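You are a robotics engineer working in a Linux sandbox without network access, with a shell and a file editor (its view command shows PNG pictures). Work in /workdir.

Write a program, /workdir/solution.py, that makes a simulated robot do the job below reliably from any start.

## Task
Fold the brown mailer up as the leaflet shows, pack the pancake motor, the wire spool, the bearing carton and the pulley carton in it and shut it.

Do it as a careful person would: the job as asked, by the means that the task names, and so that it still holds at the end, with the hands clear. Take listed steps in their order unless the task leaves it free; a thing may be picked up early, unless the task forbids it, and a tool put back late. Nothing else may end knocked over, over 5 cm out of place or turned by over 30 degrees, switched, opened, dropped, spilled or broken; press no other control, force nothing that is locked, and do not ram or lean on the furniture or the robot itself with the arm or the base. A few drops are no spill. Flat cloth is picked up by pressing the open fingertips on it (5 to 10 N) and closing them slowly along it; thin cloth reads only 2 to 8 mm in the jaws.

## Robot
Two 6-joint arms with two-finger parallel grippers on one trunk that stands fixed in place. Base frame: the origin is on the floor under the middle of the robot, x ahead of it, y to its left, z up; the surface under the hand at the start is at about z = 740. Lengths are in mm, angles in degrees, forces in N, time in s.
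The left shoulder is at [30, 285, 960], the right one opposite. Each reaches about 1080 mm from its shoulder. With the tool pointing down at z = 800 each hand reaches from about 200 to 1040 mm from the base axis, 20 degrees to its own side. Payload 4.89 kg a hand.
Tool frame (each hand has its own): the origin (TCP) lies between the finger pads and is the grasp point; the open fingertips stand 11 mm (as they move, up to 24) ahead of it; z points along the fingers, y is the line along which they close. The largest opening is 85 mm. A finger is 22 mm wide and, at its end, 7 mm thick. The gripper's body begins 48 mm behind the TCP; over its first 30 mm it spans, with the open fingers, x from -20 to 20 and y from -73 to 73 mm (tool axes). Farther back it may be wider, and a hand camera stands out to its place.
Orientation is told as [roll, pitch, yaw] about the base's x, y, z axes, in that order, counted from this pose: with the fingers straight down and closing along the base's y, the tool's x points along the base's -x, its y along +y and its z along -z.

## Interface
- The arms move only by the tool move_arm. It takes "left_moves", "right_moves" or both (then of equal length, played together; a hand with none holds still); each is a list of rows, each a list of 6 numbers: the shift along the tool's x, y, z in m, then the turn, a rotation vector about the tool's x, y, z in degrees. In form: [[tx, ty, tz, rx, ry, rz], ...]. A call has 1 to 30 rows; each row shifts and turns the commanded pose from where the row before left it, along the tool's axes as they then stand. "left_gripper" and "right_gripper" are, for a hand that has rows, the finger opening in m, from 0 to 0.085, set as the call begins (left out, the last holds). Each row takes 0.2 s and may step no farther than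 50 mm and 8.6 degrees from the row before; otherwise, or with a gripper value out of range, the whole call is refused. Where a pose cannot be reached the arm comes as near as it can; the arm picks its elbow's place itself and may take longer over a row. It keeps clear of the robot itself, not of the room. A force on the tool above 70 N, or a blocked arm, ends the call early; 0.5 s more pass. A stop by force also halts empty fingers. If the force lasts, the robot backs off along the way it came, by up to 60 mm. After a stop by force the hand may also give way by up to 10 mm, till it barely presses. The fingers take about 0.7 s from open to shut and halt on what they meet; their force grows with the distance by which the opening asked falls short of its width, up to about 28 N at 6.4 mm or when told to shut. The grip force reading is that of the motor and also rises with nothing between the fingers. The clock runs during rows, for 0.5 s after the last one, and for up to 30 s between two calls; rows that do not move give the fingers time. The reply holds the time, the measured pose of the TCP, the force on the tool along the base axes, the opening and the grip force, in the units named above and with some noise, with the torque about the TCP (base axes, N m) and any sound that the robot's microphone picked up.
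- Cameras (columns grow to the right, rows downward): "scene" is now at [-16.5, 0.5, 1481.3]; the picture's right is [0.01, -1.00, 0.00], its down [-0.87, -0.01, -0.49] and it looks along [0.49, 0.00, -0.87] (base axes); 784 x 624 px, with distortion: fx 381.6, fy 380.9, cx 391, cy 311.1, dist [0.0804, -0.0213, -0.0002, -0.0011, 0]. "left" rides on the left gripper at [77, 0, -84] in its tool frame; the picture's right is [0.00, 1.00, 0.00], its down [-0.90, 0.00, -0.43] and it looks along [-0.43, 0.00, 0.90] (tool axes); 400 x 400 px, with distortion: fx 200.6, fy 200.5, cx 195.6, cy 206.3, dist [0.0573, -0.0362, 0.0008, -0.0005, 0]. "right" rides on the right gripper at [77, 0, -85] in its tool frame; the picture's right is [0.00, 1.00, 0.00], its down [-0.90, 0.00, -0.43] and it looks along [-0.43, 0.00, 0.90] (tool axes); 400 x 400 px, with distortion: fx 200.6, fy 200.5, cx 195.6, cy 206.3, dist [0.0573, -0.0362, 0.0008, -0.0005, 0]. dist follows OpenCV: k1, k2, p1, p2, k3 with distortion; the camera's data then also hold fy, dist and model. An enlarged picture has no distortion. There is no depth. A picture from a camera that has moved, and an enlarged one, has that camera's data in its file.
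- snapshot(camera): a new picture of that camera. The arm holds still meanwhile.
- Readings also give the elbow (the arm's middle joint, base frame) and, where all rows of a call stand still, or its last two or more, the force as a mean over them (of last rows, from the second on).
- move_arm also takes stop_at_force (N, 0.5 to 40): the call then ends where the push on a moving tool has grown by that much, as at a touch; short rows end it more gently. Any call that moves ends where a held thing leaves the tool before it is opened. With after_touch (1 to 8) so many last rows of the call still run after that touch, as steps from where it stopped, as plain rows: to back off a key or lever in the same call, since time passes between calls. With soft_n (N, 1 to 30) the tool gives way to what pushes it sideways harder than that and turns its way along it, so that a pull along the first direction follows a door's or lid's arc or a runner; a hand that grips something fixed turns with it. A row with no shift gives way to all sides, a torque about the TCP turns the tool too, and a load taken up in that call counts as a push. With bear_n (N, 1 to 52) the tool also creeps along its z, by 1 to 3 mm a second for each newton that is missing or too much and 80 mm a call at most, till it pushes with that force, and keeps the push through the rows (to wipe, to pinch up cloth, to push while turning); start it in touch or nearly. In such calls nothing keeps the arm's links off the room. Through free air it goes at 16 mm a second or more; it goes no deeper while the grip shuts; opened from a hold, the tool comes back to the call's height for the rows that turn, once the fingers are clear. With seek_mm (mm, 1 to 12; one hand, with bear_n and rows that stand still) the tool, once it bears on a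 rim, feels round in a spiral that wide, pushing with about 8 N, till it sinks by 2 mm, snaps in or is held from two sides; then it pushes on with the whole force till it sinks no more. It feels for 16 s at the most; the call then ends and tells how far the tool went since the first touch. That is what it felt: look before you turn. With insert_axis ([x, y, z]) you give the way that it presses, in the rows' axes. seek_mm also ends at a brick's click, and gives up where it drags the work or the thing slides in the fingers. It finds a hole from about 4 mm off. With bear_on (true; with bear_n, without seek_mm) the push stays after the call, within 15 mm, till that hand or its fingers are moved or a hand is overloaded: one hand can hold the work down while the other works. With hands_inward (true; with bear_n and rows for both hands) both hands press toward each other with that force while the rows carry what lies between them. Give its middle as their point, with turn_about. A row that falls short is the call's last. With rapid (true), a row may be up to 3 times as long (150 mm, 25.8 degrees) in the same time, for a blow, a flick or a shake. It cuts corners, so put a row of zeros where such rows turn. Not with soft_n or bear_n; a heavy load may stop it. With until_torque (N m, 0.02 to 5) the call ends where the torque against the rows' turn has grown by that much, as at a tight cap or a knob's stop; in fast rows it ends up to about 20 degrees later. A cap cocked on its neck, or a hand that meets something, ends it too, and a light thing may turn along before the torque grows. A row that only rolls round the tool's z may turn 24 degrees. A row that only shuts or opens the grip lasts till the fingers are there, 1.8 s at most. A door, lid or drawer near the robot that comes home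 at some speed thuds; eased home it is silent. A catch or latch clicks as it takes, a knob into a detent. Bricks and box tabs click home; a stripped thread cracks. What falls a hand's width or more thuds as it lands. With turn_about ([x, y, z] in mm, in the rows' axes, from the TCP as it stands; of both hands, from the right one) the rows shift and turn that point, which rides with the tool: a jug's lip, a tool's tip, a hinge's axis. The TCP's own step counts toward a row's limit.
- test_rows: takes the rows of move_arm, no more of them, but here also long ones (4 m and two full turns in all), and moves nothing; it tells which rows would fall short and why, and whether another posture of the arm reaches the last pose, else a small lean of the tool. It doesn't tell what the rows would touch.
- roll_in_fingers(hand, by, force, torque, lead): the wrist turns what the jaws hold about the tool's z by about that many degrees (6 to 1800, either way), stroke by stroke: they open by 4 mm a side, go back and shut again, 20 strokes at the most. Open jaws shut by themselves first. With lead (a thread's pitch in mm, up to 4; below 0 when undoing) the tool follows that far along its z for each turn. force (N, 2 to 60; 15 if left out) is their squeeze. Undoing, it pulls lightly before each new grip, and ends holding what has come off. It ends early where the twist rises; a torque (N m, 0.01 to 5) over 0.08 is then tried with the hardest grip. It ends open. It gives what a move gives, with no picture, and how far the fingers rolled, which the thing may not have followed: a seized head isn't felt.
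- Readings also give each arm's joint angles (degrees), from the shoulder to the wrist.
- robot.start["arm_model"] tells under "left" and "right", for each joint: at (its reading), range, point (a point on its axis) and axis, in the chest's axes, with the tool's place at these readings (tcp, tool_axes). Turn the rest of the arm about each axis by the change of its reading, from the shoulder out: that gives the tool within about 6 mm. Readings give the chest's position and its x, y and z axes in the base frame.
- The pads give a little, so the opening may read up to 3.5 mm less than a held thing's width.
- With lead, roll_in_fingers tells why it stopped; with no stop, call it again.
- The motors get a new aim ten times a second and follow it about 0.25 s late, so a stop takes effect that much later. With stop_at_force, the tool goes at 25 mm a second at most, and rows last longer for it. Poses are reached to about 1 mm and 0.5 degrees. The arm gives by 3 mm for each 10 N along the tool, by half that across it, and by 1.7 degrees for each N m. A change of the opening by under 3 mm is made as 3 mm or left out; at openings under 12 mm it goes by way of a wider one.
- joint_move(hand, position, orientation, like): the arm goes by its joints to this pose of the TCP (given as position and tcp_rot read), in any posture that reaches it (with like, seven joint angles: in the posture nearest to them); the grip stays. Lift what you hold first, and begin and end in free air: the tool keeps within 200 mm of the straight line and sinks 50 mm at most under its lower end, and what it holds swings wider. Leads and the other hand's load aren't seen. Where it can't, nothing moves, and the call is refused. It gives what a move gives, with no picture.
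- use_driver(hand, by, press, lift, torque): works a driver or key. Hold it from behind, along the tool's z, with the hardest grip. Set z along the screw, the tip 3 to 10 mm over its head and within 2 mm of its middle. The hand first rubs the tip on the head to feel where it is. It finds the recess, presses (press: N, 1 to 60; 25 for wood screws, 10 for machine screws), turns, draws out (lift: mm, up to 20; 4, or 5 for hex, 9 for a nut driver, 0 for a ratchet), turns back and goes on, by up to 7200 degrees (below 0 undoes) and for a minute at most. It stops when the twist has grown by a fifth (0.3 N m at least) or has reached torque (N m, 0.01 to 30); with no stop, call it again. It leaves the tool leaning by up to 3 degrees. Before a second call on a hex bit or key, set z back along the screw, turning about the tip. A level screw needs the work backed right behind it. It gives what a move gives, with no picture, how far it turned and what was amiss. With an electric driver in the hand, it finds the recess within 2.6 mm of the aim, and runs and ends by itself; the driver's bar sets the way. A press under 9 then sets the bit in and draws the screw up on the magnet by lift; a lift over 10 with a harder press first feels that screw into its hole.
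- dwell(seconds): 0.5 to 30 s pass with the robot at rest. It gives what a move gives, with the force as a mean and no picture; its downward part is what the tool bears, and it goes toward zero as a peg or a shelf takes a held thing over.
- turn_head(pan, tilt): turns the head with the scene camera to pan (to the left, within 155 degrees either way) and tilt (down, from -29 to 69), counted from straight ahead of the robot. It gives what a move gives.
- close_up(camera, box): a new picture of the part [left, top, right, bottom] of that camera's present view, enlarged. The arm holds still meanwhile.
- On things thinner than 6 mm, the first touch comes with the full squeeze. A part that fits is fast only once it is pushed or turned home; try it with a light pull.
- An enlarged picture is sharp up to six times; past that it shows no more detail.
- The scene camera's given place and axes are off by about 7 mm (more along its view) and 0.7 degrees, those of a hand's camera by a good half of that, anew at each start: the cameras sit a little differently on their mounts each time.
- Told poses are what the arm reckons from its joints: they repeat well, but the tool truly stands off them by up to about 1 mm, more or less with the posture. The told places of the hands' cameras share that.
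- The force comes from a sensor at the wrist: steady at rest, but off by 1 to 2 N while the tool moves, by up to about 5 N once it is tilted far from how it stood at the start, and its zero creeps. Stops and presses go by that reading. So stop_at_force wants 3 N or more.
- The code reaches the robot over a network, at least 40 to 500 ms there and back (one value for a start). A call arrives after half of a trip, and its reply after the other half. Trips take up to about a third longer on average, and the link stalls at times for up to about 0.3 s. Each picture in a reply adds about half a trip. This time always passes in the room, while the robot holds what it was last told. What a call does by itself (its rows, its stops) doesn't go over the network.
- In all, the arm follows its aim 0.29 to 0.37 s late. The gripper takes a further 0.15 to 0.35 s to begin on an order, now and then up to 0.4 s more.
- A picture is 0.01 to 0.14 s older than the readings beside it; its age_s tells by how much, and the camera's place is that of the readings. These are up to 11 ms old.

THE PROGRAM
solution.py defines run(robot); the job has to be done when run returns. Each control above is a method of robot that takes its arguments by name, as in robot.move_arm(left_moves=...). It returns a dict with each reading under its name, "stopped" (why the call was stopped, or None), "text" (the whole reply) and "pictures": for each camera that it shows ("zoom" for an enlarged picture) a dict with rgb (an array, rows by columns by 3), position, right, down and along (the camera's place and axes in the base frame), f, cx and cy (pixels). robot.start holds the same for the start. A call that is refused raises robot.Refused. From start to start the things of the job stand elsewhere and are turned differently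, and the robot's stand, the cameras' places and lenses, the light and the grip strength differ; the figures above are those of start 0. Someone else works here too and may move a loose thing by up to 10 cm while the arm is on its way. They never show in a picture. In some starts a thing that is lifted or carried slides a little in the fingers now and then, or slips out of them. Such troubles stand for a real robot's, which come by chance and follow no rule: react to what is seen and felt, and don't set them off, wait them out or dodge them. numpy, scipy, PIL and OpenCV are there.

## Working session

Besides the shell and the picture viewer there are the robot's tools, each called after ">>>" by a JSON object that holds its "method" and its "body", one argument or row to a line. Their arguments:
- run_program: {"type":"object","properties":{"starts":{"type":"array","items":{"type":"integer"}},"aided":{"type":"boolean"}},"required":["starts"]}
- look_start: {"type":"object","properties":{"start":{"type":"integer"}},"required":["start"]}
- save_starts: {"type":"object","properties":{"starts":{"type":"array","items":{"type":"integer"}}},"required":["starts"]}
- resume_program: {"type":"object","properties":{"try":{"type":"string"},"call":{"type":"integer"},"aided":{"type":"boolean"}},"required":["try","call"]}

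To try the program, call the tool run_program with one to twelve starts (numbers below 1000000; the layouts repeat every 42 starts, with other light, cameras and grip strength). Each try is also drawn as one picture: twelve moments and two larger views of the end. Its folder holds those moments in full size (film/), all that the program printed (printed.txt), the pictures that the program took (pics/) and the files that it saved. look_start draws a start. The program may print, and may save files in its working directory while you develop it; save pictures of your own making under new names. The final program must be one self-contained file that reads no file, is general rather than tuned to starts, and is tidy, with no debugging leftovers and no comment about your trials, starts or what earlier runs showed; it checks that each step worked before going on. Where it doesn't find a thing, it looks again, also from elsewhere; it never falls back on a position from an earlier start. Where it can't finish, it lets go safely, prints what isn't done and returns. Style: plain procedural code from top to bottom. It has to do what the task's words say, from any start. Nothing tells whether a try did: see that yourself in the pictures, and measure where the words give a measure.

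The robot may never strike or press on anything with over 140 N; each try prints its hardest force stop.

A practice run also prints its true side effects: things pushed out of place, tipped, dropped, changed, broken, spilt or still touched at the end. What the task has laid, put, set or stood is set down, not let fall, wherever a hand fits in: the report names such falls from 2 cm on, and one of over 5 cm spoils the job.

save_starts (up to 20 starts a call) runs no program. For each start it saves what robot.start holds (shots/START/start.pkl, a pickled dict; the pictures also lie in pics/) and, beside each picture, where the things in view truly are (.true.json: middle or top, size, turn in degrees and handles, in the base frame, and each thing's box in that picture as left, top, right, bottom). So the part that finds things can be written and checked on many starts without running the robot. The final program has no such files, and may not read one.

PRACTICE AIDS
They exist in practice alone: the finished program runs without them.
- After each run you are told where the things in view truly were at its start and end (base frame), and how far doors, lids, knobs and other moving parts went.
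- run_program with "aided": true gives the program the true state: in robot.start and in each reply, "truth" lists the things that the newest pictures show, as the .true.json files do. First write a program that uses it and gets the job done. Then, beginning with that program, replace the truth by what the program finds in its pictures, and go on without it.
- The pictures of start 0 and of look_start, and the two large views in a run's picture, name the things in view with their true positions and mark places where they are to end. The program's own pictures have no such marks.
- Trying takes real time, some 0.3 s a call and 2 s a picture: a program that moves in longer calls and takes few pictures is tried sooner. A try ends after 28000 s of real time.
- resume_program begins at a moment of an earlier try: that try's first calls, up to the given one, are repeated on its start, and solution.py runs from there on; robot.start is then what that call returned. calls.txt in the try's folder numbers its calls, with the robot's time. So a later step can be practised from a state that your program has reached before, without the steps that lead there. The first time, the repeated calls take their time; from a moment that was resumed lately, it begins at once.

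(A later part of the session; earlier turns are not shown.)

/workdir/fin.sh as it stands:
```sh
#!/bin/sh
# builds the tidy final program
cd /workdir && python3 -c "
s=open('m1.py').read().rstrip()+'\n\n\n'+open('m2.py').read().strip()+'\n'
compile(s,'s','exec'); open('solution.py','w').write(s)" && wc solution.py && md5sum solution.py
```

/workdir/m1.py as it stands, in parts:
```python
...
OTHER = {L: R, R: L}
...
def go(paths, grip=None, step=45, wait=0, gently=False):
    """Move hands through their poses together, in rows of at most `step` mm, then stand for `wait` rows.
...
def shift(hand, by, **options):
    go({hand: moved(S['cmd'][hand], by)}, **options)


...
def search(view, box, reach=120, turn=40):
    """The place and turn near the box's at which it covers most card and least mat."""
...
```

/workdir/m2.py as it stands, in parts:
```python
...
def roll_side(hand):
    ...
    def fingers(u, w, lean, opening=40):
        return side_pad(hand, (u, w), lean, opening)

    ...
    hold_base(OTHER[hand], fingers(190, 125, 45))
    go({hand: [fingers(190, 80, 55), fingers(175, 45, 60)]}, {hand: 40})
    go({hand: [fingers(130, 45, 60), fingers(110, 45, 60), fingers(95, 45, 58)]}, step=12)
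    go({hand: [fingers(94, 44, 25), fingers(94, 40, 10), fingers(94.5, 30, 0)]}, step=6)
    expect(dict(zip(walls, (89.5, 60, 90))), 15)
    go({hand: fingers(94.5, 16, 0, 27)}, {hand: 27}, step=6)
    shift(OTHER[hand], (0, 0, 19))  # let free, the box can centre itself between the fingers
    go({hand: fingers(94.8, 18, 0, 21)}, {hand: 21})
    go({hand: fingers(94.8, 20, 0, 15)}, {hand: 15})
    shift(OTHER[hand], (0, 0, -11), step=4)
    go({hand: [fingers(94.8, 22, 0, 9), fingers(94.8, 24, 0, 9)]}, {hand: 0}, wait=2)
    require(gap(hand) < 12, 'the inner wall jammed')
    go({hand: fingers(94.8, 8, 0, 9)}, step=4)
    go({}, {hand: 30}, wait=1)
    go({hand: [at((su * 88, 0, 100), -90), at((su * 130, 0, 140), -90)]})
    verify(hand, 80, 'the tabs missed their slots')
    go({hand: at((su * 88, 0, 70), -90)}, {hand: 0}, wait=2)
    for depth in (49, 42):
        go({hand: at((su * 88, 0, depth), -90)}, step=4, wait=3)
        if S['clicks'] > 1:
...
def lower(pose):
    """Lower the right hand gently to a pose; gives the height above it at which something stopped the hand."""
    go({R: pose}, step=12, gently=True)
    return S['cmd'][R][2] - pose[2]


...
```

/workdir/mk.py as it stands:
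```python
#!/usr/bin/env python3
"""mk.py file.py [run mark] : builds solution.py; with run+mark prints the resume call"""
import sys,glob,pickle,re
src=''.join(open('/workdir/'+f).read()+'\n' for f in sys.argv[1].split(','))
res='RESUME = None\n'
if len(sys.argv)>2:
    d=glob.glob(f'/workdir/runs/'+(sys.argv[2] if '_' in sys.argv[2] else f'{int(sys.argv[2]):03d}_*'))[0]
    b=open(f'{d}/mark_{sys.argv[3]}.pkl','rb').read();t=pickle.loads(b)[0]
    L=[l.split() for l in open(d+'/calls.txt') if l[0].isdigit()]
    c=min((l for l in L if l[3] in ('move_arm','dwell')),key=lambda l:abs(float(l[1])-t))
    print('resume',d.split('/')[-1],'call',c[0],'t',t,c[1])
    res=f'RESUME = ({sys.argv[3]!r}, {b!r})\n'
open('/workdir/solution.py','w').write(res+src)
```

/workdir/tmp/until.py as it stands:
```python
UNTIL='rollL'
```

>>> {"method": "run_program", "body": {
  "starts": [65,26,9],
  "aided": true
}}

```text
start 65: the program ran to its end; ended at 477 s after 216 calls; force stops 0; side effects: mailer is still touched; picture: runs/061_start65/film.png
truly, at the start (base frame, mm): brown mailer middle [343.0, 76.0, 741.0], turned -120.0 degrees; pancake motor middle [418.0, -179.0, 764.0], turned -102.0 degrees; brown mailer inside top [347.0, 74.0, 743.0], turned -120.0 degrees; wire spool middle [402.0, -253.0, 758.0], turned -102.0 degrees; bearing carton middle [336.0, -162.0, 758.0], turned -102.0 degrees; pulley carton middle [320.0, -236.0, 759.0], turned -102.0 degrees; mailer leaflet middle [775.0, 180.0, 873.0], turned -84.0 degrees; brown mailer left lid wing middle [542.0, 80.0, 741.0], turned to 0.0 degrees (shut 90.0, open 0.0); brown mailer left back ear middle [473.0, 134.0, 741.0], turned to 0.0 degrees (shut 90.0, open 0.0); brown mailer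 lid middle [490.0, -9.0, 741.0], turned to -0.0 degrees (shut 90.0, open 0.0); brown mailer tuck flap middle [559.0, -49.0, 741.0], turned to -0.0 degrees (shut 90.0, open 0.0); brown mailer back wall middle [417.0, 33.0, 741.0], turned to -0.0 degrees (shut 90.0, open 0.0); brown mailer left wall top middle [421.0, 210.0, 741.0], turned to 0.0 degrees (shut 90.0, open 0.0); brown mailer left inner wall middle [437.0, 238.0, 741.0], turned to 0.0 degrees (shut 90.0, open 0.0); brown mailer left outer wall middle [404.0, 182.0, 741.0], turned to -0.0 degrees (shut 90.0, open 0.0); brown mailer right lid wing middle [439.0, -98.0, 741.0], turned to 0.0 degrees (shut 90.0, open 0.0)
truly, at the end (base frame, mm): brown mailer middle [469.0, 210.0, 741.0], turned -90.0 degrees; pancake motor middle [418.0, -179.0, 764.0], turned -102.0 degrees; brown mailer inside top [473.0, 210.0, 743.0], turned -90.0 degrees; wire spool middle [402.0, -253.0, 758.0], turned -102.0 degrees; bearing carton middle [336.0, -162.0, 758.0], turned -102.0 degrees; pulley carton middle [320.0, -236.0, 759.0], turned -102.0 degrees; brown mailer right inner wall middle [469.0, 124.0, 771.0], turned to 86.8 degrees (shut 90.0, open 0.0); brown mailer right outer wall middle [469.0, 117.0, 771.0], turned to 89.5 degrees (shut 90.0, open 0.0); brown mailer right wall top middle [469.0, 120.0, 799.0], turned to 92.5 degrees (shut 90.0, open 0.0); brown mailer front wall middle [412.0, 210.0, 770.0], turned to 89.3 degrees (shut 90.0, open 0.0); brown mailer back wall middle [526.0, 210.0, 771.0], turned to 89.2 degrees (shut 90.0, open 0.0); brown mailer left wall top middle [469.0, 301.0, 799.0], turned to 93.4 degrees (shut 90.0, open 0.0); brown mailer left lid wing middle [562.0, 313.0, 842.0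], turned to 0.2 degrees (shut 90.0, open 0.0); brown mailer lid middle [561.0, 210.0, 842.0], turned to -39.1 degrees (shut 90.0, open 0.0); brown mailer right lid wing middle [562.0, 107.0, 842.0], turned to 0.6 degrees (shut 90.0, open 0.0); brown mailer left outer wall middle [469.0, 304.0, 771.0], turned to 89.5 degrees (shut 90.0, open 0.0)
truly, parts that move: brown mailer left lid wing turns from 90 (shut) to 0 (open) degrees: 0 at the start, 0 to 0.2 on the way, 0.2 at the end; brown mailer left back ear turns from 90 (shut) to 0 (open) degrees: 0 at the start, -78.8 to 151.7 on the way, 89.5 at the end; brown mailer lid turns from 90 (shut) to 0 (open) degrees: -0 at the start, -73.4 to 31.4 on the way, -39.1 at the end; brown mailer tuck flap turns from 90 (shut) to 0 (open) degrees: -0 at the start, -9.1 to 89.9 on the way, 11.3 at the end; brown mailer back wall turns from 90 (shut) to 0 (open) degrees: -0 at the start, -0 to 162.2 on the way, 89.2 at the end; brown mailer left wall top turns from 90 (shut) to 0 (open) degrees: 0 at the start, 0 to 99.2 on the way, 93.4 at the end; brown mailer left inner wall turns from 90 (shut) to 0 (open) degrees: 0 at the start, 0 to 110.7 on the way, 85.8 at the end; brown mailer left outer wall turns from 90 (shut) to 0 (open) degrees: -0 at the start, -0 to 90.5 on the way, 89.5 at the end

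start 26: the program ran to its end; ended at 422 s after 208 calls; force stops 0; side effects: mailer is still touched; picture: runs/061_start26/film.png
truly, at the start (base frame, mm): brown mailer middle [384.0, 98.0, 741.0], turned -117.0 degrees; pancake motor middle [368.0, -141.0, 764.0], turned -56.0 degrees; brown mailer inside top [387.0, 96.0, 743.0], turned -117.0 degrees; wire spool middle [410.0, -204.0, 758.0], turned -56.0 degrees; bearing carton middle [298.0, -187.0, 758.0], turned -56.0 degrees; pulley carton middle [340.0, -251.0, 759.0], turned -56.0 degrees; mailer leaflet middle [774.0, 186.0, 873.0], turned -82.0 degrees; brown mailer left lid wing middle [582.0, 113.0, 741.0], turned to 0.0 degrees (shut 90.0, open 0.0); brown mailer lid middle [535.0, 21.0, 741.0], turned to -0.0 degrees (shut 90.0, open 0.0); brown mailer left back ear middle [511.0, 162.0, 741.0], turned to 0.0 degrees (shut 90.0, open 0.0); brown mailer tuck flap middle [607.0, -15.0, 741.0], turned to -0.0 degrees (shut 90.0, open 0.0); brown mailer back wall middle [460.0, 59.0, 741.0], turned to -0.0 degrees (shut 90.0, open 0.0); brown mailer left outer wall middle [439.0, 207.0, 741.0], turned to -0.0 degrees (shut 90.0, open 0.0); brown mailer left wall top middle [453.0, 236.0, 741.0], turned to 0.0 degrees (shut 90.0, open 0.0); brown mailer left inner wall middle [468.0, 264.0, 741.0], turned to 0.0 degrees (shut 90.0, open 0.0); brown mailer right lid wing middle [489.0, -71.0, 741.0], turned to 0.0 degrees (shut 90.0, open 0.0)
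truly, at the end (base frame, mm): brown mailer middle [472.0, 211.0, 741.0], turned -90.0 degrees; pancake motor middle [368.0, -141.0, 764.0], turned -56.0 degrees; brown mailer inside top [476.0, 211.0, 743.0], turned -90.0 degrees; wire spool middle [410.0, -204.0, 758.0], turned -56.0 degrees; bearing carton middle [298.0, -187.0, 758.0], turned -56.0 degrees; pulley carton middle [340.0, -251.0, 759.0], turned -56.0 degrees; brown mailer right inner wall middle [471.0, 125.0, 771.0], turned to 86.8 degrees (shut 90.0, open 0.0); brown mailer right outer wall middle [471.0, 117.0, 771.0], turned to 89.5 degrees (shut 90.0, open 0.0); brown mailer right wall top middle [471.0, 121.0, 799.0], turned to 92.5 degrees (shut 90.0, open 0.0); brown mailer front wall middle [415.0, 211.0, 770.0], turned to 89.7 degrees (shut 90.0, open 0.0); brown mailer back wall middle [528.0, 211.0, 771.0], turned to 89.2 degrees (shut 90.0, open 0.0); brown mailer left wall top middle [472.0, 301.0, 799.0], turned to 92.8 degrees (shut 90.0, open 0.0); brown mailer left lid wing middle [565.0, 314.0, 842.0], turned to 0.2 degrees (shut 90.0, open 0.0); brown mailer right lid wing middle [565.0, 108.0, 842.0], turned to 0.6 degrees (shut 90.0, open 0.0); brown mailer lid middle [565.0, 211.0, 841.0], turned to -39.7 degrees (shut 90.0, open 0.0); brown mailer left outer wall middle [472.0, 304.0, 771.0], turned to 89.5 degrees (shut 90.0, open 0.0)
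truly, parts that move: brown mailer left lid wing turns from 90 (shut) to 0 (open) degrees: 0 at the start, 0 to 0.2 on the way, 0.2 at the end; brown mailer lid turns from 90 (shut) to 0 (open) degrees: -0 at the start, -74.2 to 34.3 on the way, -39.7 at the end; brown mailer left back ear turns from 90 (shut) to 0 (open) degrees: 0 at the start, -78.8 to 151.3 on the way, 89.5 at the end; brown mailer tuck flap turns from 90 (shut) to 0 (open) degrees: -0 at the start, -10 to 89.6 on the way, 10.5 at the end; brown mailer back wall turns from 90 (shut) to 0 (open) degrees: -0 at the start, -0 to 162.1 on the way, 89.2 at the end; brown mailer left outer wall turns from 90 (shut) to 0 (open) degrees: -0 at the start, -0 to 90.5 on the way, 89.5 at the end; brown mailer left wall top turns from 90 (shut) to 0 (open) degrees: 0 at the start, 0 to 99.3 on the way, 92.8 at the end; brown mailer left inner wall turns from 90 (shut) to 0 (open) degrees: 0 at the start, 0 to 108.7 on the way, 87 at the end

start 9: the program ran to its end; ended at 394 s after 215 calls; force stops 0; side effects: mailer is still touched; picture: runs/061_start9/film.png
truly, at the start (base frame, mm): brown mailer middle [306.0, 135.0, 741.0], turned -101.0 degrees; pancake motor middle [430.0, -127.0, 764.0], turned -80.0 degrees; brown mailer inside top [310.0, 134.0, 743.0], turned -101.0 degrees; wire spool middle [444.0, -201.0, 758.0], turned -80.0 degrees; bearing carton middle [348.0, -141.0, 758.0], turned -80.0 degrees; pulley carton middle [361.0, -216.0, 759.0], turned -80.0 degrees; spares board middle [396.0, -171.0, 744.0], turned -80.0 degrees; mailer leaflet middle [754.0, 188.0, 873.0], turned -86.0 degrees; brown mailer tuck flap middle [551.0, 86.0, 741.0], turned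 to -0.0 degrees (shut 90.0, open 0.0); brown mailer lid middle [472.0, 101.0, 741.0], turned to -0.0 degrees (shut 90.0, open 0.0); brown mailer left lid wing middle [494.0, 203.0, 741.0], turned to 0.0 degrees (shut 90.0, open 0.0); brown mailer right lid wing middle [453.0, 0.0, 741.0], turned to 0.0 degrees (shut 90.0, open 0.0); brown mailer back wall middle [390.0, 118.0, 741.0], turned to -0.0 degrees (shut 90.0, open 0.0); brown mailer left back ear middle [411.0, 231.0, 741.0], turned to 0.0 degrees (shut 90.0, open 0.0); brown mailer right back ear middle [366.0, 6.0, 741.0], turned to 0.0 degrees (shut 90.0, open 0.0); brown mailer left outer wall middle [330.0, 255.0, 741.0], turned to -0.0 degrees (shut 90.0, open 0.0)
truly, at the end (base frame, mm): brown mailer middle [470.0, 211.0, 741.0], turned -91.0 degrees; pancake motor middle [430.0, -127.0, 764.0], turned -80.0 degrees; brown mailer inside top [474.0, 211.0, 743.0], turned -91.0 degrees; wire spool middle [444.0, -201.0, 758.0], turned -80.0 degrees; bearing carton middle [348.0, -141.0, 758.0], turned -80.0 degrees; pulley carton middle [361.0, -216.0, 759.0], turned -80.0 degrees; brown mailer right inner wall middle [469.0, 124.0, 771.0], turned to 91.0 degrees (shut 90.0, open 0.0); brown mailer right outer wall middle [469.0, 117.0, 771.0], turned to 89.5 degrees (shut 90.0, open 0.0); brown mailer right wall top middle [469.0, 120.0, 800.0], turned to 88.3 degrees (shut 90.0, open 0.0); brown mailer back wall middle [526.0, 210.0, 771.0], turned to 89.2 degrees (shut 90.0, open 0.0); brown mailer front wall middle [413.0, 211.0, 770.0], turned to 89.9 degrees (shut 90.0, open 0.0); brown mailer left wall top middle [470.0, 301.0, 799.0], turned to 93.7 degrees (shut 90.0, open 0.0); brown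 mailer left lid wing middle [564.0, 313.0, 842.0], turned to 0.2 degrees (shut 90.0, open 0.0); brown mailer lid middle [562.0, 210.0, 841.0], turned to -39.4 degrees (shut 90.0, open 0.0); brown mailer right lid wing middle [562.0, 106.0, 842.0], turned to 0.6 degrees (shut 90.0, open 0.0); brown mailer left inner wall middle [470.0, 297.0, 771.0], turned to 85.6 degrees (shut 90.0, open 0.0)
truly, parts that move: brown mailer tuck flap turns from 90 (shut) to 0 (open) degrees: -0 at the start, -9.7 to 89.4 on the way, 10.6 at the end; brown mailer lid turns from 90 (shut) to 0 (open) degrees: -0 at the start, -74.3 to 33.7 on the way, -39.4 at the end; brown mailer left lid wing turns from 90 (shut) to 0 (open) degrees: 0 at the start, 0 to 0.3 on the way, 0.2 at the end; brown mailer right lid wing turns from 90 (shut) to 0 (open) degrees: 0 at the start, 0 to 0.8 on the way, 0.6 at the end; brown mailer back wall turns from 90 (shut) to 0 (open) degrees: -0 at the start, -0 to 162.1 on the way, 89.2 at the end; brown mailer left back ear turns from 90 (shut) to 0 (open) degrees: 0 at the start, -78.8 to 155.8 on the way, 89.5 at the end; brown mailer right back ear turns from 90 (shut) to 0 (open) degrees: 0 at the start, -78.8 to 156.9 on the way, 89.5 at the end; brown mailer left outer wall turns from 90 (shut) to 0 (open) degrees: -0 at the start, -0 to 90.5 on the way, 89.6 at the end
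```

```bash
cd /workdir && for r in 061_start65 061_start26 061_start9; do grep -E "FAIL|!!" runs/$r/log.txt | cut -c1-100 | tr '\n' ' '; echo; for s in rollR rollL; do grep " $s " runs/$r/moves.txt | python3 -c "
import sys,re
L=sys.stdin.read().split('\n')
s='$s'[-1]
i=[k for k,l in enumerate(L) if re.search(r'o2[78]\.\d',l)][0]
for l in L[i:i+8]:
    a=re.findall(r'\|[lr]\[[^|]*?o[\d.]+',l); 
    print(re.sub(' +',' ',' '.join(a)),' '.join(re.findall(s+r'[IT]=\d+',l)))
"; echo; done; done
```

```text
  !! 49.0 ['stopped in row 1 (right hand): the held thing left the tool; the commanded pose is now t   !! 381.6 ['heard: click, click']   !! 473.9 ['heard: click, click'] 
|l[-45.4 -0. 5. ] F[-1. -2.6 34.3] o0.0 |r[80.8 -0.3 18. ] F[-0.3 -0.4 2.9] o28.0 RI=56 RT=99
|l[-44.6 -2.4 11. ] F[-0.6 0.5 -0.1] o0.0 |r[80.9 -0.2 17.2] F[-0.5 -0. 0.2] o28.0 RI=56 RT=99
|l[-44.6 -2.2 12. ] F[-0.6 0.4 0.1] o0.0 |r[83.9 0.2 18.8] F[-0.3 -0. 0.1] o23.2 RI=66 RT=96
|l[-44.6 -2.2 12. ] F[-0.6 0.5 0.1] o0.0 |r[86.9 0. 21.2] F[0.1 0.2 0.7] o18.0 RI=88 RT=80
|l[-44.7 -2.1 5.3] F[ 0.9 -2.4 15.3] o0.0 |r[87. -0.1 20.3] F[-0. 0.8 -2.2] o18.0 RI=89 RT=80
|l[-45. -2. 5.5] F[-0.3 -2.9 16.8] o0.0 |r[90.4 -0.6 23.1] F[ 0.4 0.6 -4.8] o9.2 RI=110 RT=70
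|l[-45. -2. 5.1] F[-1. -1.8 13.9] o0.0 |r[90.5 -0.3 18.7] F[ 7.8 -5.1 20.5] o9.6 RI=100 RT=81
|l[-45.1 -1.9 5.1] F[-0.6 -2.4 14.9] o0.0 |r[90.8 -0.5 19.5] F[ 0. -0.2 0.3] o30.4 RI=98 RT=81

|l[-80.5 -0.4 17. ] F[ 2. -0.3 2.5] o27.2 |r[45.5 0.4 5.2] F[ 4.6 -3.2 33.4] o0.0 LI=59 LT=99
|l[-81.3 -0.3 16.2] F[-0.2 0.6 0.7] o27.2 |r[45.2 -1.8 8.7] F[-0. 0.3 0.3] o0.0 LI=58 LT=99
|l[-84.8 -0.2 17.4] F[ 0.6 0.1 -0.1] o23.6 |r[45.3 -1.7 8.6] F[ 0.1 -0.2 0.2] o0.0 LI=66 LT=95
|l[-87.7 -0.6 19.8] F[-0.4 -0. -0.4] o17.6 |r[45.3 -1.7 8.5] F[0.4 0. 0.1] o0.0 LI=91 LT=78
|l[-87.8 -0.6 19.1] F[-1.5 1.1 -3.2] o17.6 |r[45.4 -1.6 5.3] F[ 3.5 -4. 17.2] o0.0 LI=91 LT=78
|l[-91.5 -0.9 22.8] F[-2.1 1.8 -5.5] o9.2 |r[45.4 -1.4 5.8] F[ 3.3 -3.6 18.1] o0.0 LI=111 LT=69
|l[-91.9 -0.6 19. ] F[-4.1 -6.1 29.2] o9.2 |r[45.2 -1.3 5.2] F[ 2.1 -2. 15.6] o0.0 LI=109 LT=72
|l[-91.9 -0.5 19.9] F[-0.1 0.1 -0.2] o30.0 |r[45.2 -1.1 5.2] F[ 2.4 -2.6 16.2] o0.0 LI=102 LT=77

  !! 344.9 ['heard: click, click']   !! 419.6 ['heard: click, click'] 
|l[-46.2 -0.2 4.6] F[-1.4 -5. 36.6] o0.0 |r[81.1 1.9 19.3] F[3.3 1. 4.8] o28.1 RI=56 RT=98
|l[-45.5 -2.7 10.3] F[-0.6 -0.9 -0.4] o0.0 |r[80.4 1.9 17.9] F[1.7 0. 3.5] o27.6 RI=57 RT=99
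|l[-45.6 -2.5 10.6] F[-0.3 -0.5 -0.3] o0.0 |r[83.4 1.2 19.5] F[ 0.1 -0.2 -0.2] o23.6 RI=64 RT=97
|l[-45.6 -2.5 10.6] F[-0.7 -0.7 -0.3] o0.0 |r[87.1 2.1 22. ] F[-0.5 0.7 0.6] o19.9 RI=80 RT=85
|l[-45.6 -2.5 5. ] F[ 0.2 -4.4 16.1] o0.0 |r[87.4 2. 20.8] F[ 0.4 1.1 -2. ] o19.6 RI=81 RT=84
|l[-46.1 -2.3 5.1] F[-0.8 -4.7 16.5] o0.0 |r[91.5 1.6 23.6] F[ 3.8 0.8 -3.5] o9.2 RI=110 RT=70
|l[-46.2 -2.2 4.8] F[-3.1 -3. 13.4] o0.0 |r[91.4 1.9 21. ] F[10.9 -3. 26. ] o9.2 RI=109 RT=71
|l[-46.2 -2.2 4.7] F[-2. -4.4 14.8] o0.0 |r[91.6 1.6 21.9] F[-0.2 -0.2 -0.3] o30.0 RI=102 RT=77

|l[-80.7 -0.6 17. ] F[ 2.6 -1.7 5.2] o27.6 |r[45.2 2.8 5.1] F[ 5.9 -2.4 35.6] o0.0 LI=59 LT=99
|l[-81.8 -0.1 15.3] F[ 0.1 -1.3 2. ] o27.1 |r[46.1 0.4 6.9] F[0.7 0.2 0.8] o0.0 LI=58 LT=99
|l[-85. -0.8 17. ] F[-0.2 -0.1 -1.3] o24.0 |r[46.1 0.5 7.2] F[0.7 0.4 0.8] o0.0 LI=66 LT=95
|l[-87.7 0.1 19.6] F[ 0.4 -0.3 0.7] o19.6 |r[46.1 0.5 7.2] F[0.2 0.2 0.6] o0.0 LI=84 LT=83
|l[-88. -0.3 18.6] F[-0.8 1.1 -2.7] o19.2 |r[45.7 0.6 5.5] F[ 4. -4.4 19.7] o0.0 LI=84 LT=82
|l[-92.5 -0.2 21.8] F[-2. 2.2 -4.3] o9.2 |r[45.6 0.8 5.7] F[ 4.3 -4.3 20.7] o0.0 LI=109 LT=71
|l[-92.9 -0.3 18.1] F[-4.3 -6.2 30. ] o9.2 |r[45.5 0.9 5.2] F[ 3.3 -3.2 19. ] o0.0 LI=103 LT=77
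|l[-93. -0.3 18.9] F[-0.8 -0.8 0.6] o30.4 |r[45.4 1.1 5.2] F[ 3.9 -3.9 19.8] o0.0 LI=100 LT=80

  !! 326.0 ['heard: click, click']   !! 383.8 ['heard: click, click'] 

|l[-80. 0.6 17. ] F[-0. 0.1 2.1] o27.3 |r[46.1 -1. 6. ] F[-0.8 0.5 0.6] o0.0 LI=57 LT=99
|l[-83.1 0.3 18.9] F[0.1 0.5 1.1] o23.7 |r[46. -0.8 6.4] F[-0.7 0.5 0.8] o0.0 LI=65 LT=96
|l[-86.3 0.3 20.8] F[-0.2 -0.3 0.8] o20.1 |r[46. -0.8 6.4] F[-0.6 0.2 0.7] o0.0 LI=81 LT=85
|l[-86.8 0.4 19.7] F[-2.4 1.4 -2.1] o18.9 |r[45.8 -0.9 4.6] F[ 2.5 -4.2 19.8] o0.0 LI=86 LT=81
|l[-90.8 -0. 23.4] F[-4.4 1.4 -4.2] o9.3 |r[45.9 -0.8 4.9] F[ 2.9 -3.9 20.4] o0.0 LI=110 LT=70
|l[-90.9 0.5 18.4] F[-6.4 -4.9 26. ] o9.6 |r[45.9 -0.7 4.5] F[-0.3 -2.6 19.1] o0.0 LI=100 LT=80
|l[-91. 0.5 19.3] F[ 0. -0.1 0.3] o30.3 |r[45.8 -0.6 4.5] F[ 0. -3.3 19.7] o0.0 LI=99 LT=80
|l[-128.5 0.1 141. ] F[-0.5 -0.3 -0.2] o30.3 |r[45.8 -0.6 4.5] F[ 0.4 -2.7 19.4] o0.0 LT=80
Traceback (most recent call last):
  File "<string>", line 5, in <module>
    i=[k for k,l in enumerate(L) if re.search(r'o2[78]\.\d',l)][0]
      ~~~~~~~~~~~~~~~~~~~~~~~~~~~~~~~~~~~~~~~~~~~~~~~~~~~~~~~~~^^^
IndexError: list index out of range
```

```bash
cd /workdir && cat > tmp/rolls.py <<'E'
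import glob,re,sys
for f in sorted(sum([glob.glob(f'runs/{p}*/moves.txt') for p in sys.argv[1:]],[])):
    T=open(f).read().split('\n'); out=f.split('/')[1]
    for s in 'RL':
        L=[l for l in T if f' roll{s} ' in l]
        h=s.lower(); seq=[]
        for l in L:
            m=re.search(r'\|'+h+r'\[([^\]]*)\] F\[([^\]]*)\] o([\d.]+)',l); I=re.search(s+r'I=(\d+)',l)
            if m and I: seq.append((float(m[3]),int(I[1]),float(m[2].split()[2]),'click' in l))
        k=[i for i,x in enumerate(seq) if 8<x[0]<13]
        if k: out+=f'  {s}: '+' '.join(f"{x[1]}"+(f"({x[2]:.0f})" if x[2]>10 else '')+'*'*x[3] for x in seq[k[0]-1:k[0]+9])
    if ':' in out: print(out)
E
python3 tmp/rolls.py 042 043 044 061
```

```text
042_start1  R: 99 100 100(25) 98 98 86(24)  L: 98 110 99(19)* 98 98 86(29)
042_start3  R: 89 109 100(23) 99* 99 88(23)  L: 82 109 100(27)* 98 98 86(26)
042_start5  R: 94 111 100(20)* 99 99 86(23)  L: 94 111 100(36)* 98 98 86(34)
042_start9  R: 90 110 100(21)* 99 99 87(22)  L: 88 108 99(30)* 97 97 86(32)
043_start10  R: 92 109 100(24)* 98 98 86(22)  L: 94 109 99(23)* 98 98 86(30)
043_start11  R: 100 111 100(15)* 98 98 86(23)  L: 92 111 100(17)* 99 99 86(32)
043_start13  R: 94 110 100(24)* 98 98 87(24)  L: 92 110 100(29)* 99 99 86(29)
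043_start15  R: 93 109 108(26) 103 102 87(24)*  L: 96 111 109(34) 103 102 86(32)*
043_start4  R: 92 111 100(24)* 99 99 88(22)  L: 89 109 99(30)* 97 97 86(28)
043_start6  R: 86 109 108(27) 101 101 89(21)*  L: 96 109 99(29)* 97 97 86(27)
044_start16  R: 92 111 99(24)* 98 98 87(25)  L: 94 110 99(28)* 98 98 86(32)
044_start18  R: 70 111 99(24)* 98 98 87(17)  L: 85 109 99(34)* 97 97 89(28)
044_start54  R: 95 110 99(20)* 98 98 89(23)  L: 95 111 100(20)* 98 98 86(30)
061_start26  R: 81 110 109(26) 102 102 87(22)*  L: 84 109 103(30) 100 100 87(32)*
061_start65  R: 89 110 100(20)* 98 98 87(22)  L: 91 111 109(29) 102 102 86(31)*
061_start9  R: 85 109 108(24) 102 102 91(19)*  L: 86 110 100(26)* 99 99 86(27)
```

```bash
cd /workdir && python3 - <<'E'
s=open('m2.py').read()
old="""    go({hand: fingers(94.8, 20, 0, 15)}, {hand: 15})
    shift(OTHER[hand], (0, 0, -11), step=4)
"""
new="""    shift(OTHER[hand], (0, 0, -11), step=4)
    go({hand: fingers(94.8, 20, 0, 15)}, {hand: 15})
"""
assert old in s
open('m2.py','w').write(s.replace(old,new))
E
./mk.py m1.py,m2.py,dev.py,tmp/until.py && echo ok
```

```text
ok
```

>>> {"method": "run_program", "body": {
  "starts": [65,26,9],
  "aided": true
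}}

```text
start 65: the program ran to its end; ended at 470 s after 214 calls; force stops 0; side effects: mailer is still touched; picture: runs/062_start65/film.png
truly, at the start (base frame, mm): brown mailer middle [343.0, 76.0, 741.0], turned -120.0 degrees; pancake motor middle [418.0, -179.0, 764.0], turned -102.0 degrees; brown mailer inside top [347.0, 74.0, 743.0], turned -120.0 degrees; wire spool middle [402.0, -253.0, 758.0], turned -102.0 degrees; bearing carton middle [336.0, -162.0, 758.0], turned -102.0 degrees; pulley carton middle [320.0, -236.0, 759.0], turned -102.0 degrees; mailer leaflet middle [775.0, 180.0, 873.0], turned -84.0 degrees; brown mailer left lid wing middle [542.0, 80.0, 741.0], turned to 0.0 degrees (shut 90.0, open 0.0); brown mailer left back ear middle [473.0, 134.0, 741.0], turned to 0.0 degrees (shut 90.0, open 0.0); brown mailer lid middle [490.0, -9.0, 741.0], turned to -0.0 degrees (shut 90.0, open 0.0); brown mailer tuck flap middle [559.0, -49.0, 741.0], turned to -0.0 degrees (shut 90.0, open 0.0); brown mailer back wall middle [417.0, 33.0, 741.0], turned to -0.0 degrees (shut 90.0, open 0.0); brown mailer left wall top middle [421.0, 210.0, 741.0], turned to 0.0 degrees (shut 90.0, open 0.0); brown mailer left inner wall middle [437.0, 238.0, 741.0], turned to 0.0 degrees (shut 90.0, open 0.0); brown mailer left outer wall middle [404.0, 182.0, 741.0], turned to -0.0 degrees (shut 90.0, open 0.0); brown mailer right lid wing middle [439.0, -98.0, 741.0], turned to 0.0 degrees (shut 90.0, open 0.0)
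truly, at the end (base frame, mm): brown mailer middle [470.0, 211.0, 741.0], turned -90.0 degrees; pancake motor middle [418.0, -179.0, 764.0], turned -102.0 degrees; brown mailer inside top [474.0, 211.0, 743.0], turned -90.0 degrees; wire spool middle [402.0, -253.0, 758.0], turned -102.0 degrees; bearing carton middle [336.0, -162.0, 758.0], turned -102.0 degrees; pulley carton middle [320.0, -236.0, 759.0], turned -102.0 degrees; brown mailer right inner wall middle [470.0, 124.0, 771.0], turned to 86.7 degrees (shut 90.0, open 0.0); brown mailer right outer wall middle [470.0, 117.0, 771.0], turned to 89.5 degrees (shut 90.0, open 0.0); brown mailer right wall top middle [470.0, 121.0, 799.0], turned to 92.6 degrees (shut 90.0, open 0.0); brown mailer front wall middle [413.0, 211.0, 770.0], turned to 90.0 degrees (shut 90.0, open 0.0); brown mailer back wall middle [527.0, 211.0, 771.0], turned to 89.2 degrees (shut 90.0, open 0.0); brown mailer left wall top middle [470.0, 301.0, 799.0], turned to 92.3 degrees (shut 90.0, open 0.0); brown mailer left lid wing middle [563.0, 314.0, 842.0], turned to 0.2 degrees (shut 90.0, open 0.0); brown mailer lid middle [562.0, 211.0, 842.0], turned to -39.2 degrees (shut 90.0, open 0.0); brown mailer right lid wing middle [563.0, 107.0, 842.0], turned to 0.6 degrees (shut 90.0, open 0.0); brown mailer left inner wall middle [470.0, 297.0, 771.0], turned to 87.0 degrees (shut 90.0, open 0.0)
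truly, parts that move: brown mailer left lid wing turns from 90 (shut) to 0 (open) degrees: 0 at the start, 0 to 0.2 on the way, 0.2 at the end; brown mailer left back ear turns from 90 (shut) to 0 (open) degrees: 0 at the start, -78.8 to 150.8 on the way, 89.5 at the end; brown mailer lid turns from 90 (shut) to 0 (open) degrees: -0 at the start, -74.1 to 31.2 on the way, -39.2 at the end; brown mailer tuck flap turns from 90 (shut) to 0 (open) degrees: -0 at the start, -9.3 to 89.6 on the way, 10.8 at the end; brown mailer back wall turns from 90 (shut) to 0 (open) degrees: -0 at the start, -0 to 162.1 on the way, 89.2 at the end; brown mailer left wall top turns from 90 (shut) to 0 (open) degrees: 0 at the start, 0 to 99.3 on the way, 92.3 at the end; brown mailer left inner wall turns from 90 (shut) to 0 (open) degrees: 0 at the start, 0 to 110.5 on the way, 87 at the end; brown mailer left outer wall turns from 90 (shut) to 0 (open) degrees: -0 at the start, -0 to 90.5 on the way, 89.6 at the end

start 26: the program ran to its end; ended at 425 s after 210 calls; force stops 0; side effects: mailer is still touched; picture: runs/062_start26/film.png
truly, at the start (base frame, mm): brown mailer middle [384.0, 98.0, 741.0], turned -117.0 degrees; pancake motor middle [368.0, -141.0, 764.0], turned -56.0 degrees; brown mailer inside top [387.0, 96.0, 743.0], turned -117.0 degrees; wire spool middle [410.0, -204.0, 758.0], turned -56.0 degrees; bearing carton middle [298.0, -187.0, 758.0], turned -56.0 degrees; pulley carton middle [340.0, -251.0, 759.0], turned -56.0 degrees; mailer leaflet middle [774.0, 186.0, 873.0], turned -82.0 degrees; brown mailer left lid wing middle [582.0, 113.0, 741.0], turned to 0.0 degrees (shut 90.0, open 0.0); brown mailer lid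 middle [535.0, 21.0, 741.0], turned to -0.0 degrees (shut 90.0, open 0.0); brown mailer left back ear middle [511.0, 162.0, 741.0], turned to 0.0 degrees (shut 90.0, open 0.0); brown mailer tuck flap middle [607.0, -15.0, 741.0], turned to -0.0 degrees (shut 90.0, open 0.0); brown mailer back wall middle [460.0, 59.0, 741.0], turned to -0.0 degrees (shut 90.0, open 0.0); brown mailer left outer wall middle [439.0, 207.0, 741.0], turned to -0.0 degrees (shut 90.0, open 0.0); brown mailer left wall top middle [453.0, 236.0, 741.0], turned to 0.0 degrees (shut 90.0, open 0.0); brown mailer left inner wall middle [468.0, 264.0, 741.0], turned to 0.0 degrees (shut 90.0, open 0.0); brown mailer right lid wing middle [489.0, -71.0, 741.0], turned to 0.0 degrees (shut 90.0, open 0.0)
truly, at the end (base frame, mm): brown mailer middle [470.0, 211.0, 741.0], turned -90.0 degrees; pancake motor middle [368.0, -141.0, 764.0], turned -56.0 degrees; brown mailer inside top [474.0, 211.0, 743.0], turned -90.0 degrees; wire spool middle [410.0, -204.0, 758.0], turned -56.0 degrees; bearing carton middle [298.0, -187.0, 758.0], turned -56.0 degrees; pulley carton middle [340.0, -251.0, 759.0], turned -56.0 degrees; brown mailer right inner wall middle [470.0, 125.0, 771.0], turned to 86.6 degrees (shut 90.0, open 0.0); brown mailer right outer wall middle [470.0, 118.0, 771.0], turned to 89.5 degrees (shut 90.0, open 0.0); brown mailer right wall top middle [470.0, 121.0, 799.0], turned to 92.7 degrees (shut 90.0, open 0.0); brown mailer front wall middle [414.0, 212.0, 770.0], turned to 89.6 degrees (shut 90.0, open 0.0); brown mailer back wall middle [527.0, 211.0, 771.0], turned to 89.2 degrees (shut 90.0, open 0.0); brown mailer left wall top middle [471.0, 302.0, 799.0], turned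 to 92.5 degrees (shut 90.0, open 0.0); brown mailer left lid wing middle [564.0, 314.0, 842.0], turned to 0.2 degrees (shut 90.0, open 0.0); brown mailer right lid wing middle [563.0, 108.0, 842.0], turned to 0.6 degrees (shut 90.0, open 0.0); brown mailer lid middle [563.0, 211.0, 841.0], turned to -39.5 degrees (shut 90.0, open 0.0); brown mailer left outer wall middle [471.0, 305.0, 771.0], turned to 89.5 degrees (shut 90.0, open 0.0)
truly, parts that move: brown mailer left lid wing turns from 90 (shut) to 0 (open) degrees: 0 at the start, 0 to 0.3 on the way, 0.2 at the end; brown mailer lid turns from 90 (shut) to 0 (open) degrees: -0 at the start, -74.4 to 36.1 on the way, -39.5 at the end; brown mailer left back ear turns from 90 (shut) to 0 (open) degrees: 0 at the start, -78.9 to 152.1 on the way, 89.5 at the end; brown mailer tuck flap turns from 90 (shut) to 0 (open) degrees: -0 at the start, -10.3 to 89.7 on the way, 10.1 at the end; brown mailer back wall turns from 90 (shut) to 0 (open) degrees: -0 at the start, -0.1 to 162.1 on the way, 89.2 at the end; brown mailer left outer wall turns from 90 (shut) to 0 (open) degrees: -0 at the start, -0 to 90.4 on the way, 89.5 at the end; brown mailer left wall top turns from 90 (shut) to 0 (open) degrees: 0 at the start, -0.2 to 99.4 on the way, 92.5 at the end; brown mailer left inner wall turns from 90 (shut) to 0 (open) degrees: 0 at the start, 0 to 109.6 on the way, 86.9 at the end

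start 9: the program ran to its end; ended at 396 s after 216 calls; force stops 0; side effects: mailer is still touched; picture: runs/062_start9/film.png
truly, at the start (base frame, mm): brown mailer middle [306.0, 135.0, 741.0], turned -101.0 degrees; pancake motor middle [430.0, -127.0, 764.0], turned -80.0 degrees; brown mailer inside top [310.0, 134.0, 743.0], turned -101.0 degrees; wire spool middle [444.0, -201.0, 758.0], turned -80.0 degrees; bearing carton middle [348.0, -141.0, 758.0], turned -80.0 degrees; pulley carton middle [361.0, -216.0, 759.0], turned -80.0 degrees; spares board middle [396.0, -171.0, 744.0], turned -80.0 degrees; mailer leaflet middle [754.0, 188.0, 873.0], turned -86.0 degrees; brown mailer tuck flap middle [551.0, 86.0, 741.0], turned to -0.0 degrees (shut 90.0, open 0.0); brown mailer lid middle [472.0, 101.0, 741.0], turned to -0.0 degrees (shut 90.0, open 0.0); brown mailer left lid wing middle [494.0, 203.0, 741.0], turned to 0.0 degrees (shut 90.0, open 0.0); brown mailer right lid wing middle [453.0, 0.0, 741.0], turned to 0.0 degrees (shut 90.0, open 0.0); brown mailer back wall middle [390.0, 118.0, 741.0], turned to -0.0 degrees (shut 90.0, open 0.0); brown mailer left back ear middle [411.0, 231.0, 741.0], turned to 0.0 degrees (shut 90.0, open 0.0); brown mailer right back ear middle [366.0, 6.0, 741.0], turned to 0.0 degrees (shut 90.0, open 0.0); brown mailer left outer wall middle [330.0, 255.0, 741.0], turned to -0.0 degrees (shut 90.0, open 0.0)
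truly, at the end (base frame, mm): brown mailer middle [471.0, 211.0, 741.0], turned -89.0 degrees; pancake motor middle [430.0, -127.0, 764.0], turned -80.0 degrees; brown mailer inside top [475.0, 211.0, 743.0], turned -89.0 degrees; wire spool middle [444.0, -201.0, 758.0], turned -80.0 degrees; bearing carton middle [348.0, -141.0, 758.0], turned -80.0 degrees; pulley carton middle [361.0, -216.0, 759.0], turned -80.0 degrees; brown mailer right inner wall middle [472.0, 125.0, 771.0], turned to 87.7 degrees (shut 90.0, open 0.0); brown mailer right outer wall middle [472.0, 117.0, 771.0], turned to 89.5 degrees (shut 90.0, open 0.0); brown mailer right wall top middle [472.0, 121.0, 799.0], turned to 91.6 degrees (shut 90.0, open 0.0); brown mailer front wall middle [414.0, 210.0, 770.0], turned to 89.3 degrees (shut 90.0, open 0.0); brown mailer back wall middle [528.0, 212.0, 771.0], turned to 89.2 degrees (shut 90.0, open 0.0); brown mailer left wall top middle [469.0, 301.0, 799.0], turned to 93.6 degrees (shut 90.0, open 0.0); brown mailer left lid wing middle [563.0, 316.0, 842.0], turned to 0.2 degrees (shut 90.0, open 0.0); brown mailer right lid wing middle [566.0, 109.0, 842.0], turned to 0.6 degrees (shut 90.0, open 0.0); brown mailer lid middle [564.0, 212.0, 841.0], turned to -39.8 degrees (shut 90.0, open 0.0); brown mailer left outer wall middle [469.0, 304.0, 771.0], turned to 89.5 degrees (shut 90.0, open 0.0)
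truly, parts that move: brown mailer tuck flap turns from 90 (shut) to 0 (open) degrees: -0 at the start, -10.9 to 88.8 on the way, 9.9 at the end; brown mailer lid turns from 90 (shut) to 0 (open) degrees: -0 at the start, -75 to 38.5 on the way, -39.8 at the end; brown mailer left lid wing turns from 90 (shut) to 0 (open) degrees: 0 at the start, 0 to 0.3 on the way, 0.2 at the end; brown mailer right lid wing turns from 90 (shut) to 0 (open) degrees: 0 at the start, 0 to 0.8 on the way, 0.6 at the end; brown mailer back wall turns from 90 (shut) to 0 (open) degrees: -0 at the start, -0 to 162.1 on the way, 89.2 at the end; brown mailer left back ear turns from 90 (shut) to 0 (open) degrees: 0 at the start, -78.9 to 154.2 on the way, 89.5 at the end; brown mailer right back ear turns from 90 (shut) to 0 (open) degrees: 0 at the start, -78.9 to 156.7 on the way, 89.5 at the end; brown mailer left outer wall turns from 90 (shut) to 0 (open) degrees: -0 at the start, -0.1 to 90.4 on the way, 89.5 at the end
```

```bash
cd /workdir && python3 tmp/rolls.py 062; grep -h FAIL runs/062*/log.txt; for r in 062_start65 062_start26 062_start9; do for s in rollL; do grep " $s " runs/$r/moves.txt | python3 -c "
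import sys,re
L=sys.stdin.read().split('\n')
s='$s'[-1]
i=[k for k,l in enumerate(L) if re.search(r'o9\.\d',l)][0]
for l in L[i-3:i+1]:
    a=re.findall(r'\|[lr]\[[^|]*?o[\d.]+',l); 
    print(re.sub(' +',' ',' '.join(a)),' '.join(re.findall(s+r'[IT]=\d+',l)))
"; echo; done; done
```

```text
062_start26  R: 91 110 103(24) 100 100 86(25)*  L: 89 110 108(30) 102 102 87(31)*
062_start65  R: 94 110 110(25) 103 102 86(24)*  L: 94 110 98(24)* 97 97 87(28)
062_start9  R: 93 110 100(21)* 99 99 88(22)  L: 92 110 100(31)* 99 99 86(33)
|l[-84.5 -0.5 18.6] F[-0.8 -0.3 0.3] o23.6 |r[45.4 -1.7 7.1] F[0.3 0.2 0.1] o0.0 LI=66 LT=95
|l[-84.5 -0.6 17.7] F[-1.4 0.8 -3.2] o23.6 |r[45.1 -1.5 5.3] F[ 4. -4.4 19.3] o0.0 LI=66 LT=95
|l[-88.1 -0. 19.6] F[-2. 0.6 -2.4] o16.8 |r[44.8 -1.4 5.3] F[ 3.8 -4.2 18.9] o0.0 LI=94 LT=76
|l[-91.2 -0.3 22.6] F[-0.3 1.2 -5.8] o9.2 |r[44.9 -1.2 5.6] F[ 4. -4.1 19.6] o0.0 LI=110 LT=70

|l[-85. 0.5 17.4] F[ 1. -1.1 -0.7] o23.6 |r[46.7 -1.1 7.3] F[0.3 0.6 0.7] o0.0 LI=67 LT=94
|l[-85.3 0.6 16.9] F[-0.7 -0.1 -3.4] o23.6 |r[46.7 -0.8 5.5] F[ 3.9 -3.7 19.9] o0.0 LI=68 LT=94
|l[-88.2 0.7 18.3] F[-2.1 0.6 -3.3] o18.4 |r[46.5 -0.5 5.5] F[ 4.2 -3.9 20.2] o0.0 LI=89 LT=80
|l[-92. 0.7 21.8] F[-1.9 0.5 -5.4] o9.2 |r[46.5 -0.4 5.8] F[ 4.4 -4.1 20.8] o0.0 LI=110 LT=70

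|l[-83.9 0.3 16.7] F[0.3 0.3 0.3] o23.7 |r[47. -2.3 6.4] F[-0.6 -0.3 0.7] o0.0 LI=67 LT=94
|l[-84.1 0.4 16.1] F[-1.5 1.3 -2.7] o23.7 |r[47. -2. 4.7] F[ 3.4 -4.5 20.2] o0.0 LI=68 LT=94
|l[-87.7 -0.2 18.2] F[-4.1 1. -2. ] o17.7 |r[46.6 -1.9 4.7] F[ 2.4 -4.1 19.8] o0.0 LI=92 LT=77
|l[-90.9 0.2 22. ] F[-2.9 0.9 -4.6] o9.3 |r[46.6 -1.7 5.1] F[ 2.5 -3.7 20.4] o0.0 LI=110 LT=71
```

```bash
cd /workdir && ./fin.sh && python3 mock.py 5 | tail -2; diff solution.py tmp/final_v4.py; cp solution.py tmp/final_v5.py
```

```text
 1148  7387 52230 solution.py
c021defc972797ae61c8a607b356510b  solution.py
The mailer is folded, packed and shut.
total time 609 calls 276
753c753
<     shift(OTHER[hand], (0, 0, 19))  # let free, the box can centre itself between the fingers
---
>     shift(OTHER[hand], (0, 0, 8))  # lightly held, the box can centre itself between the fingers
755d754
<     shift(OTHER[hand], (0, 0, -11), step=4)
```

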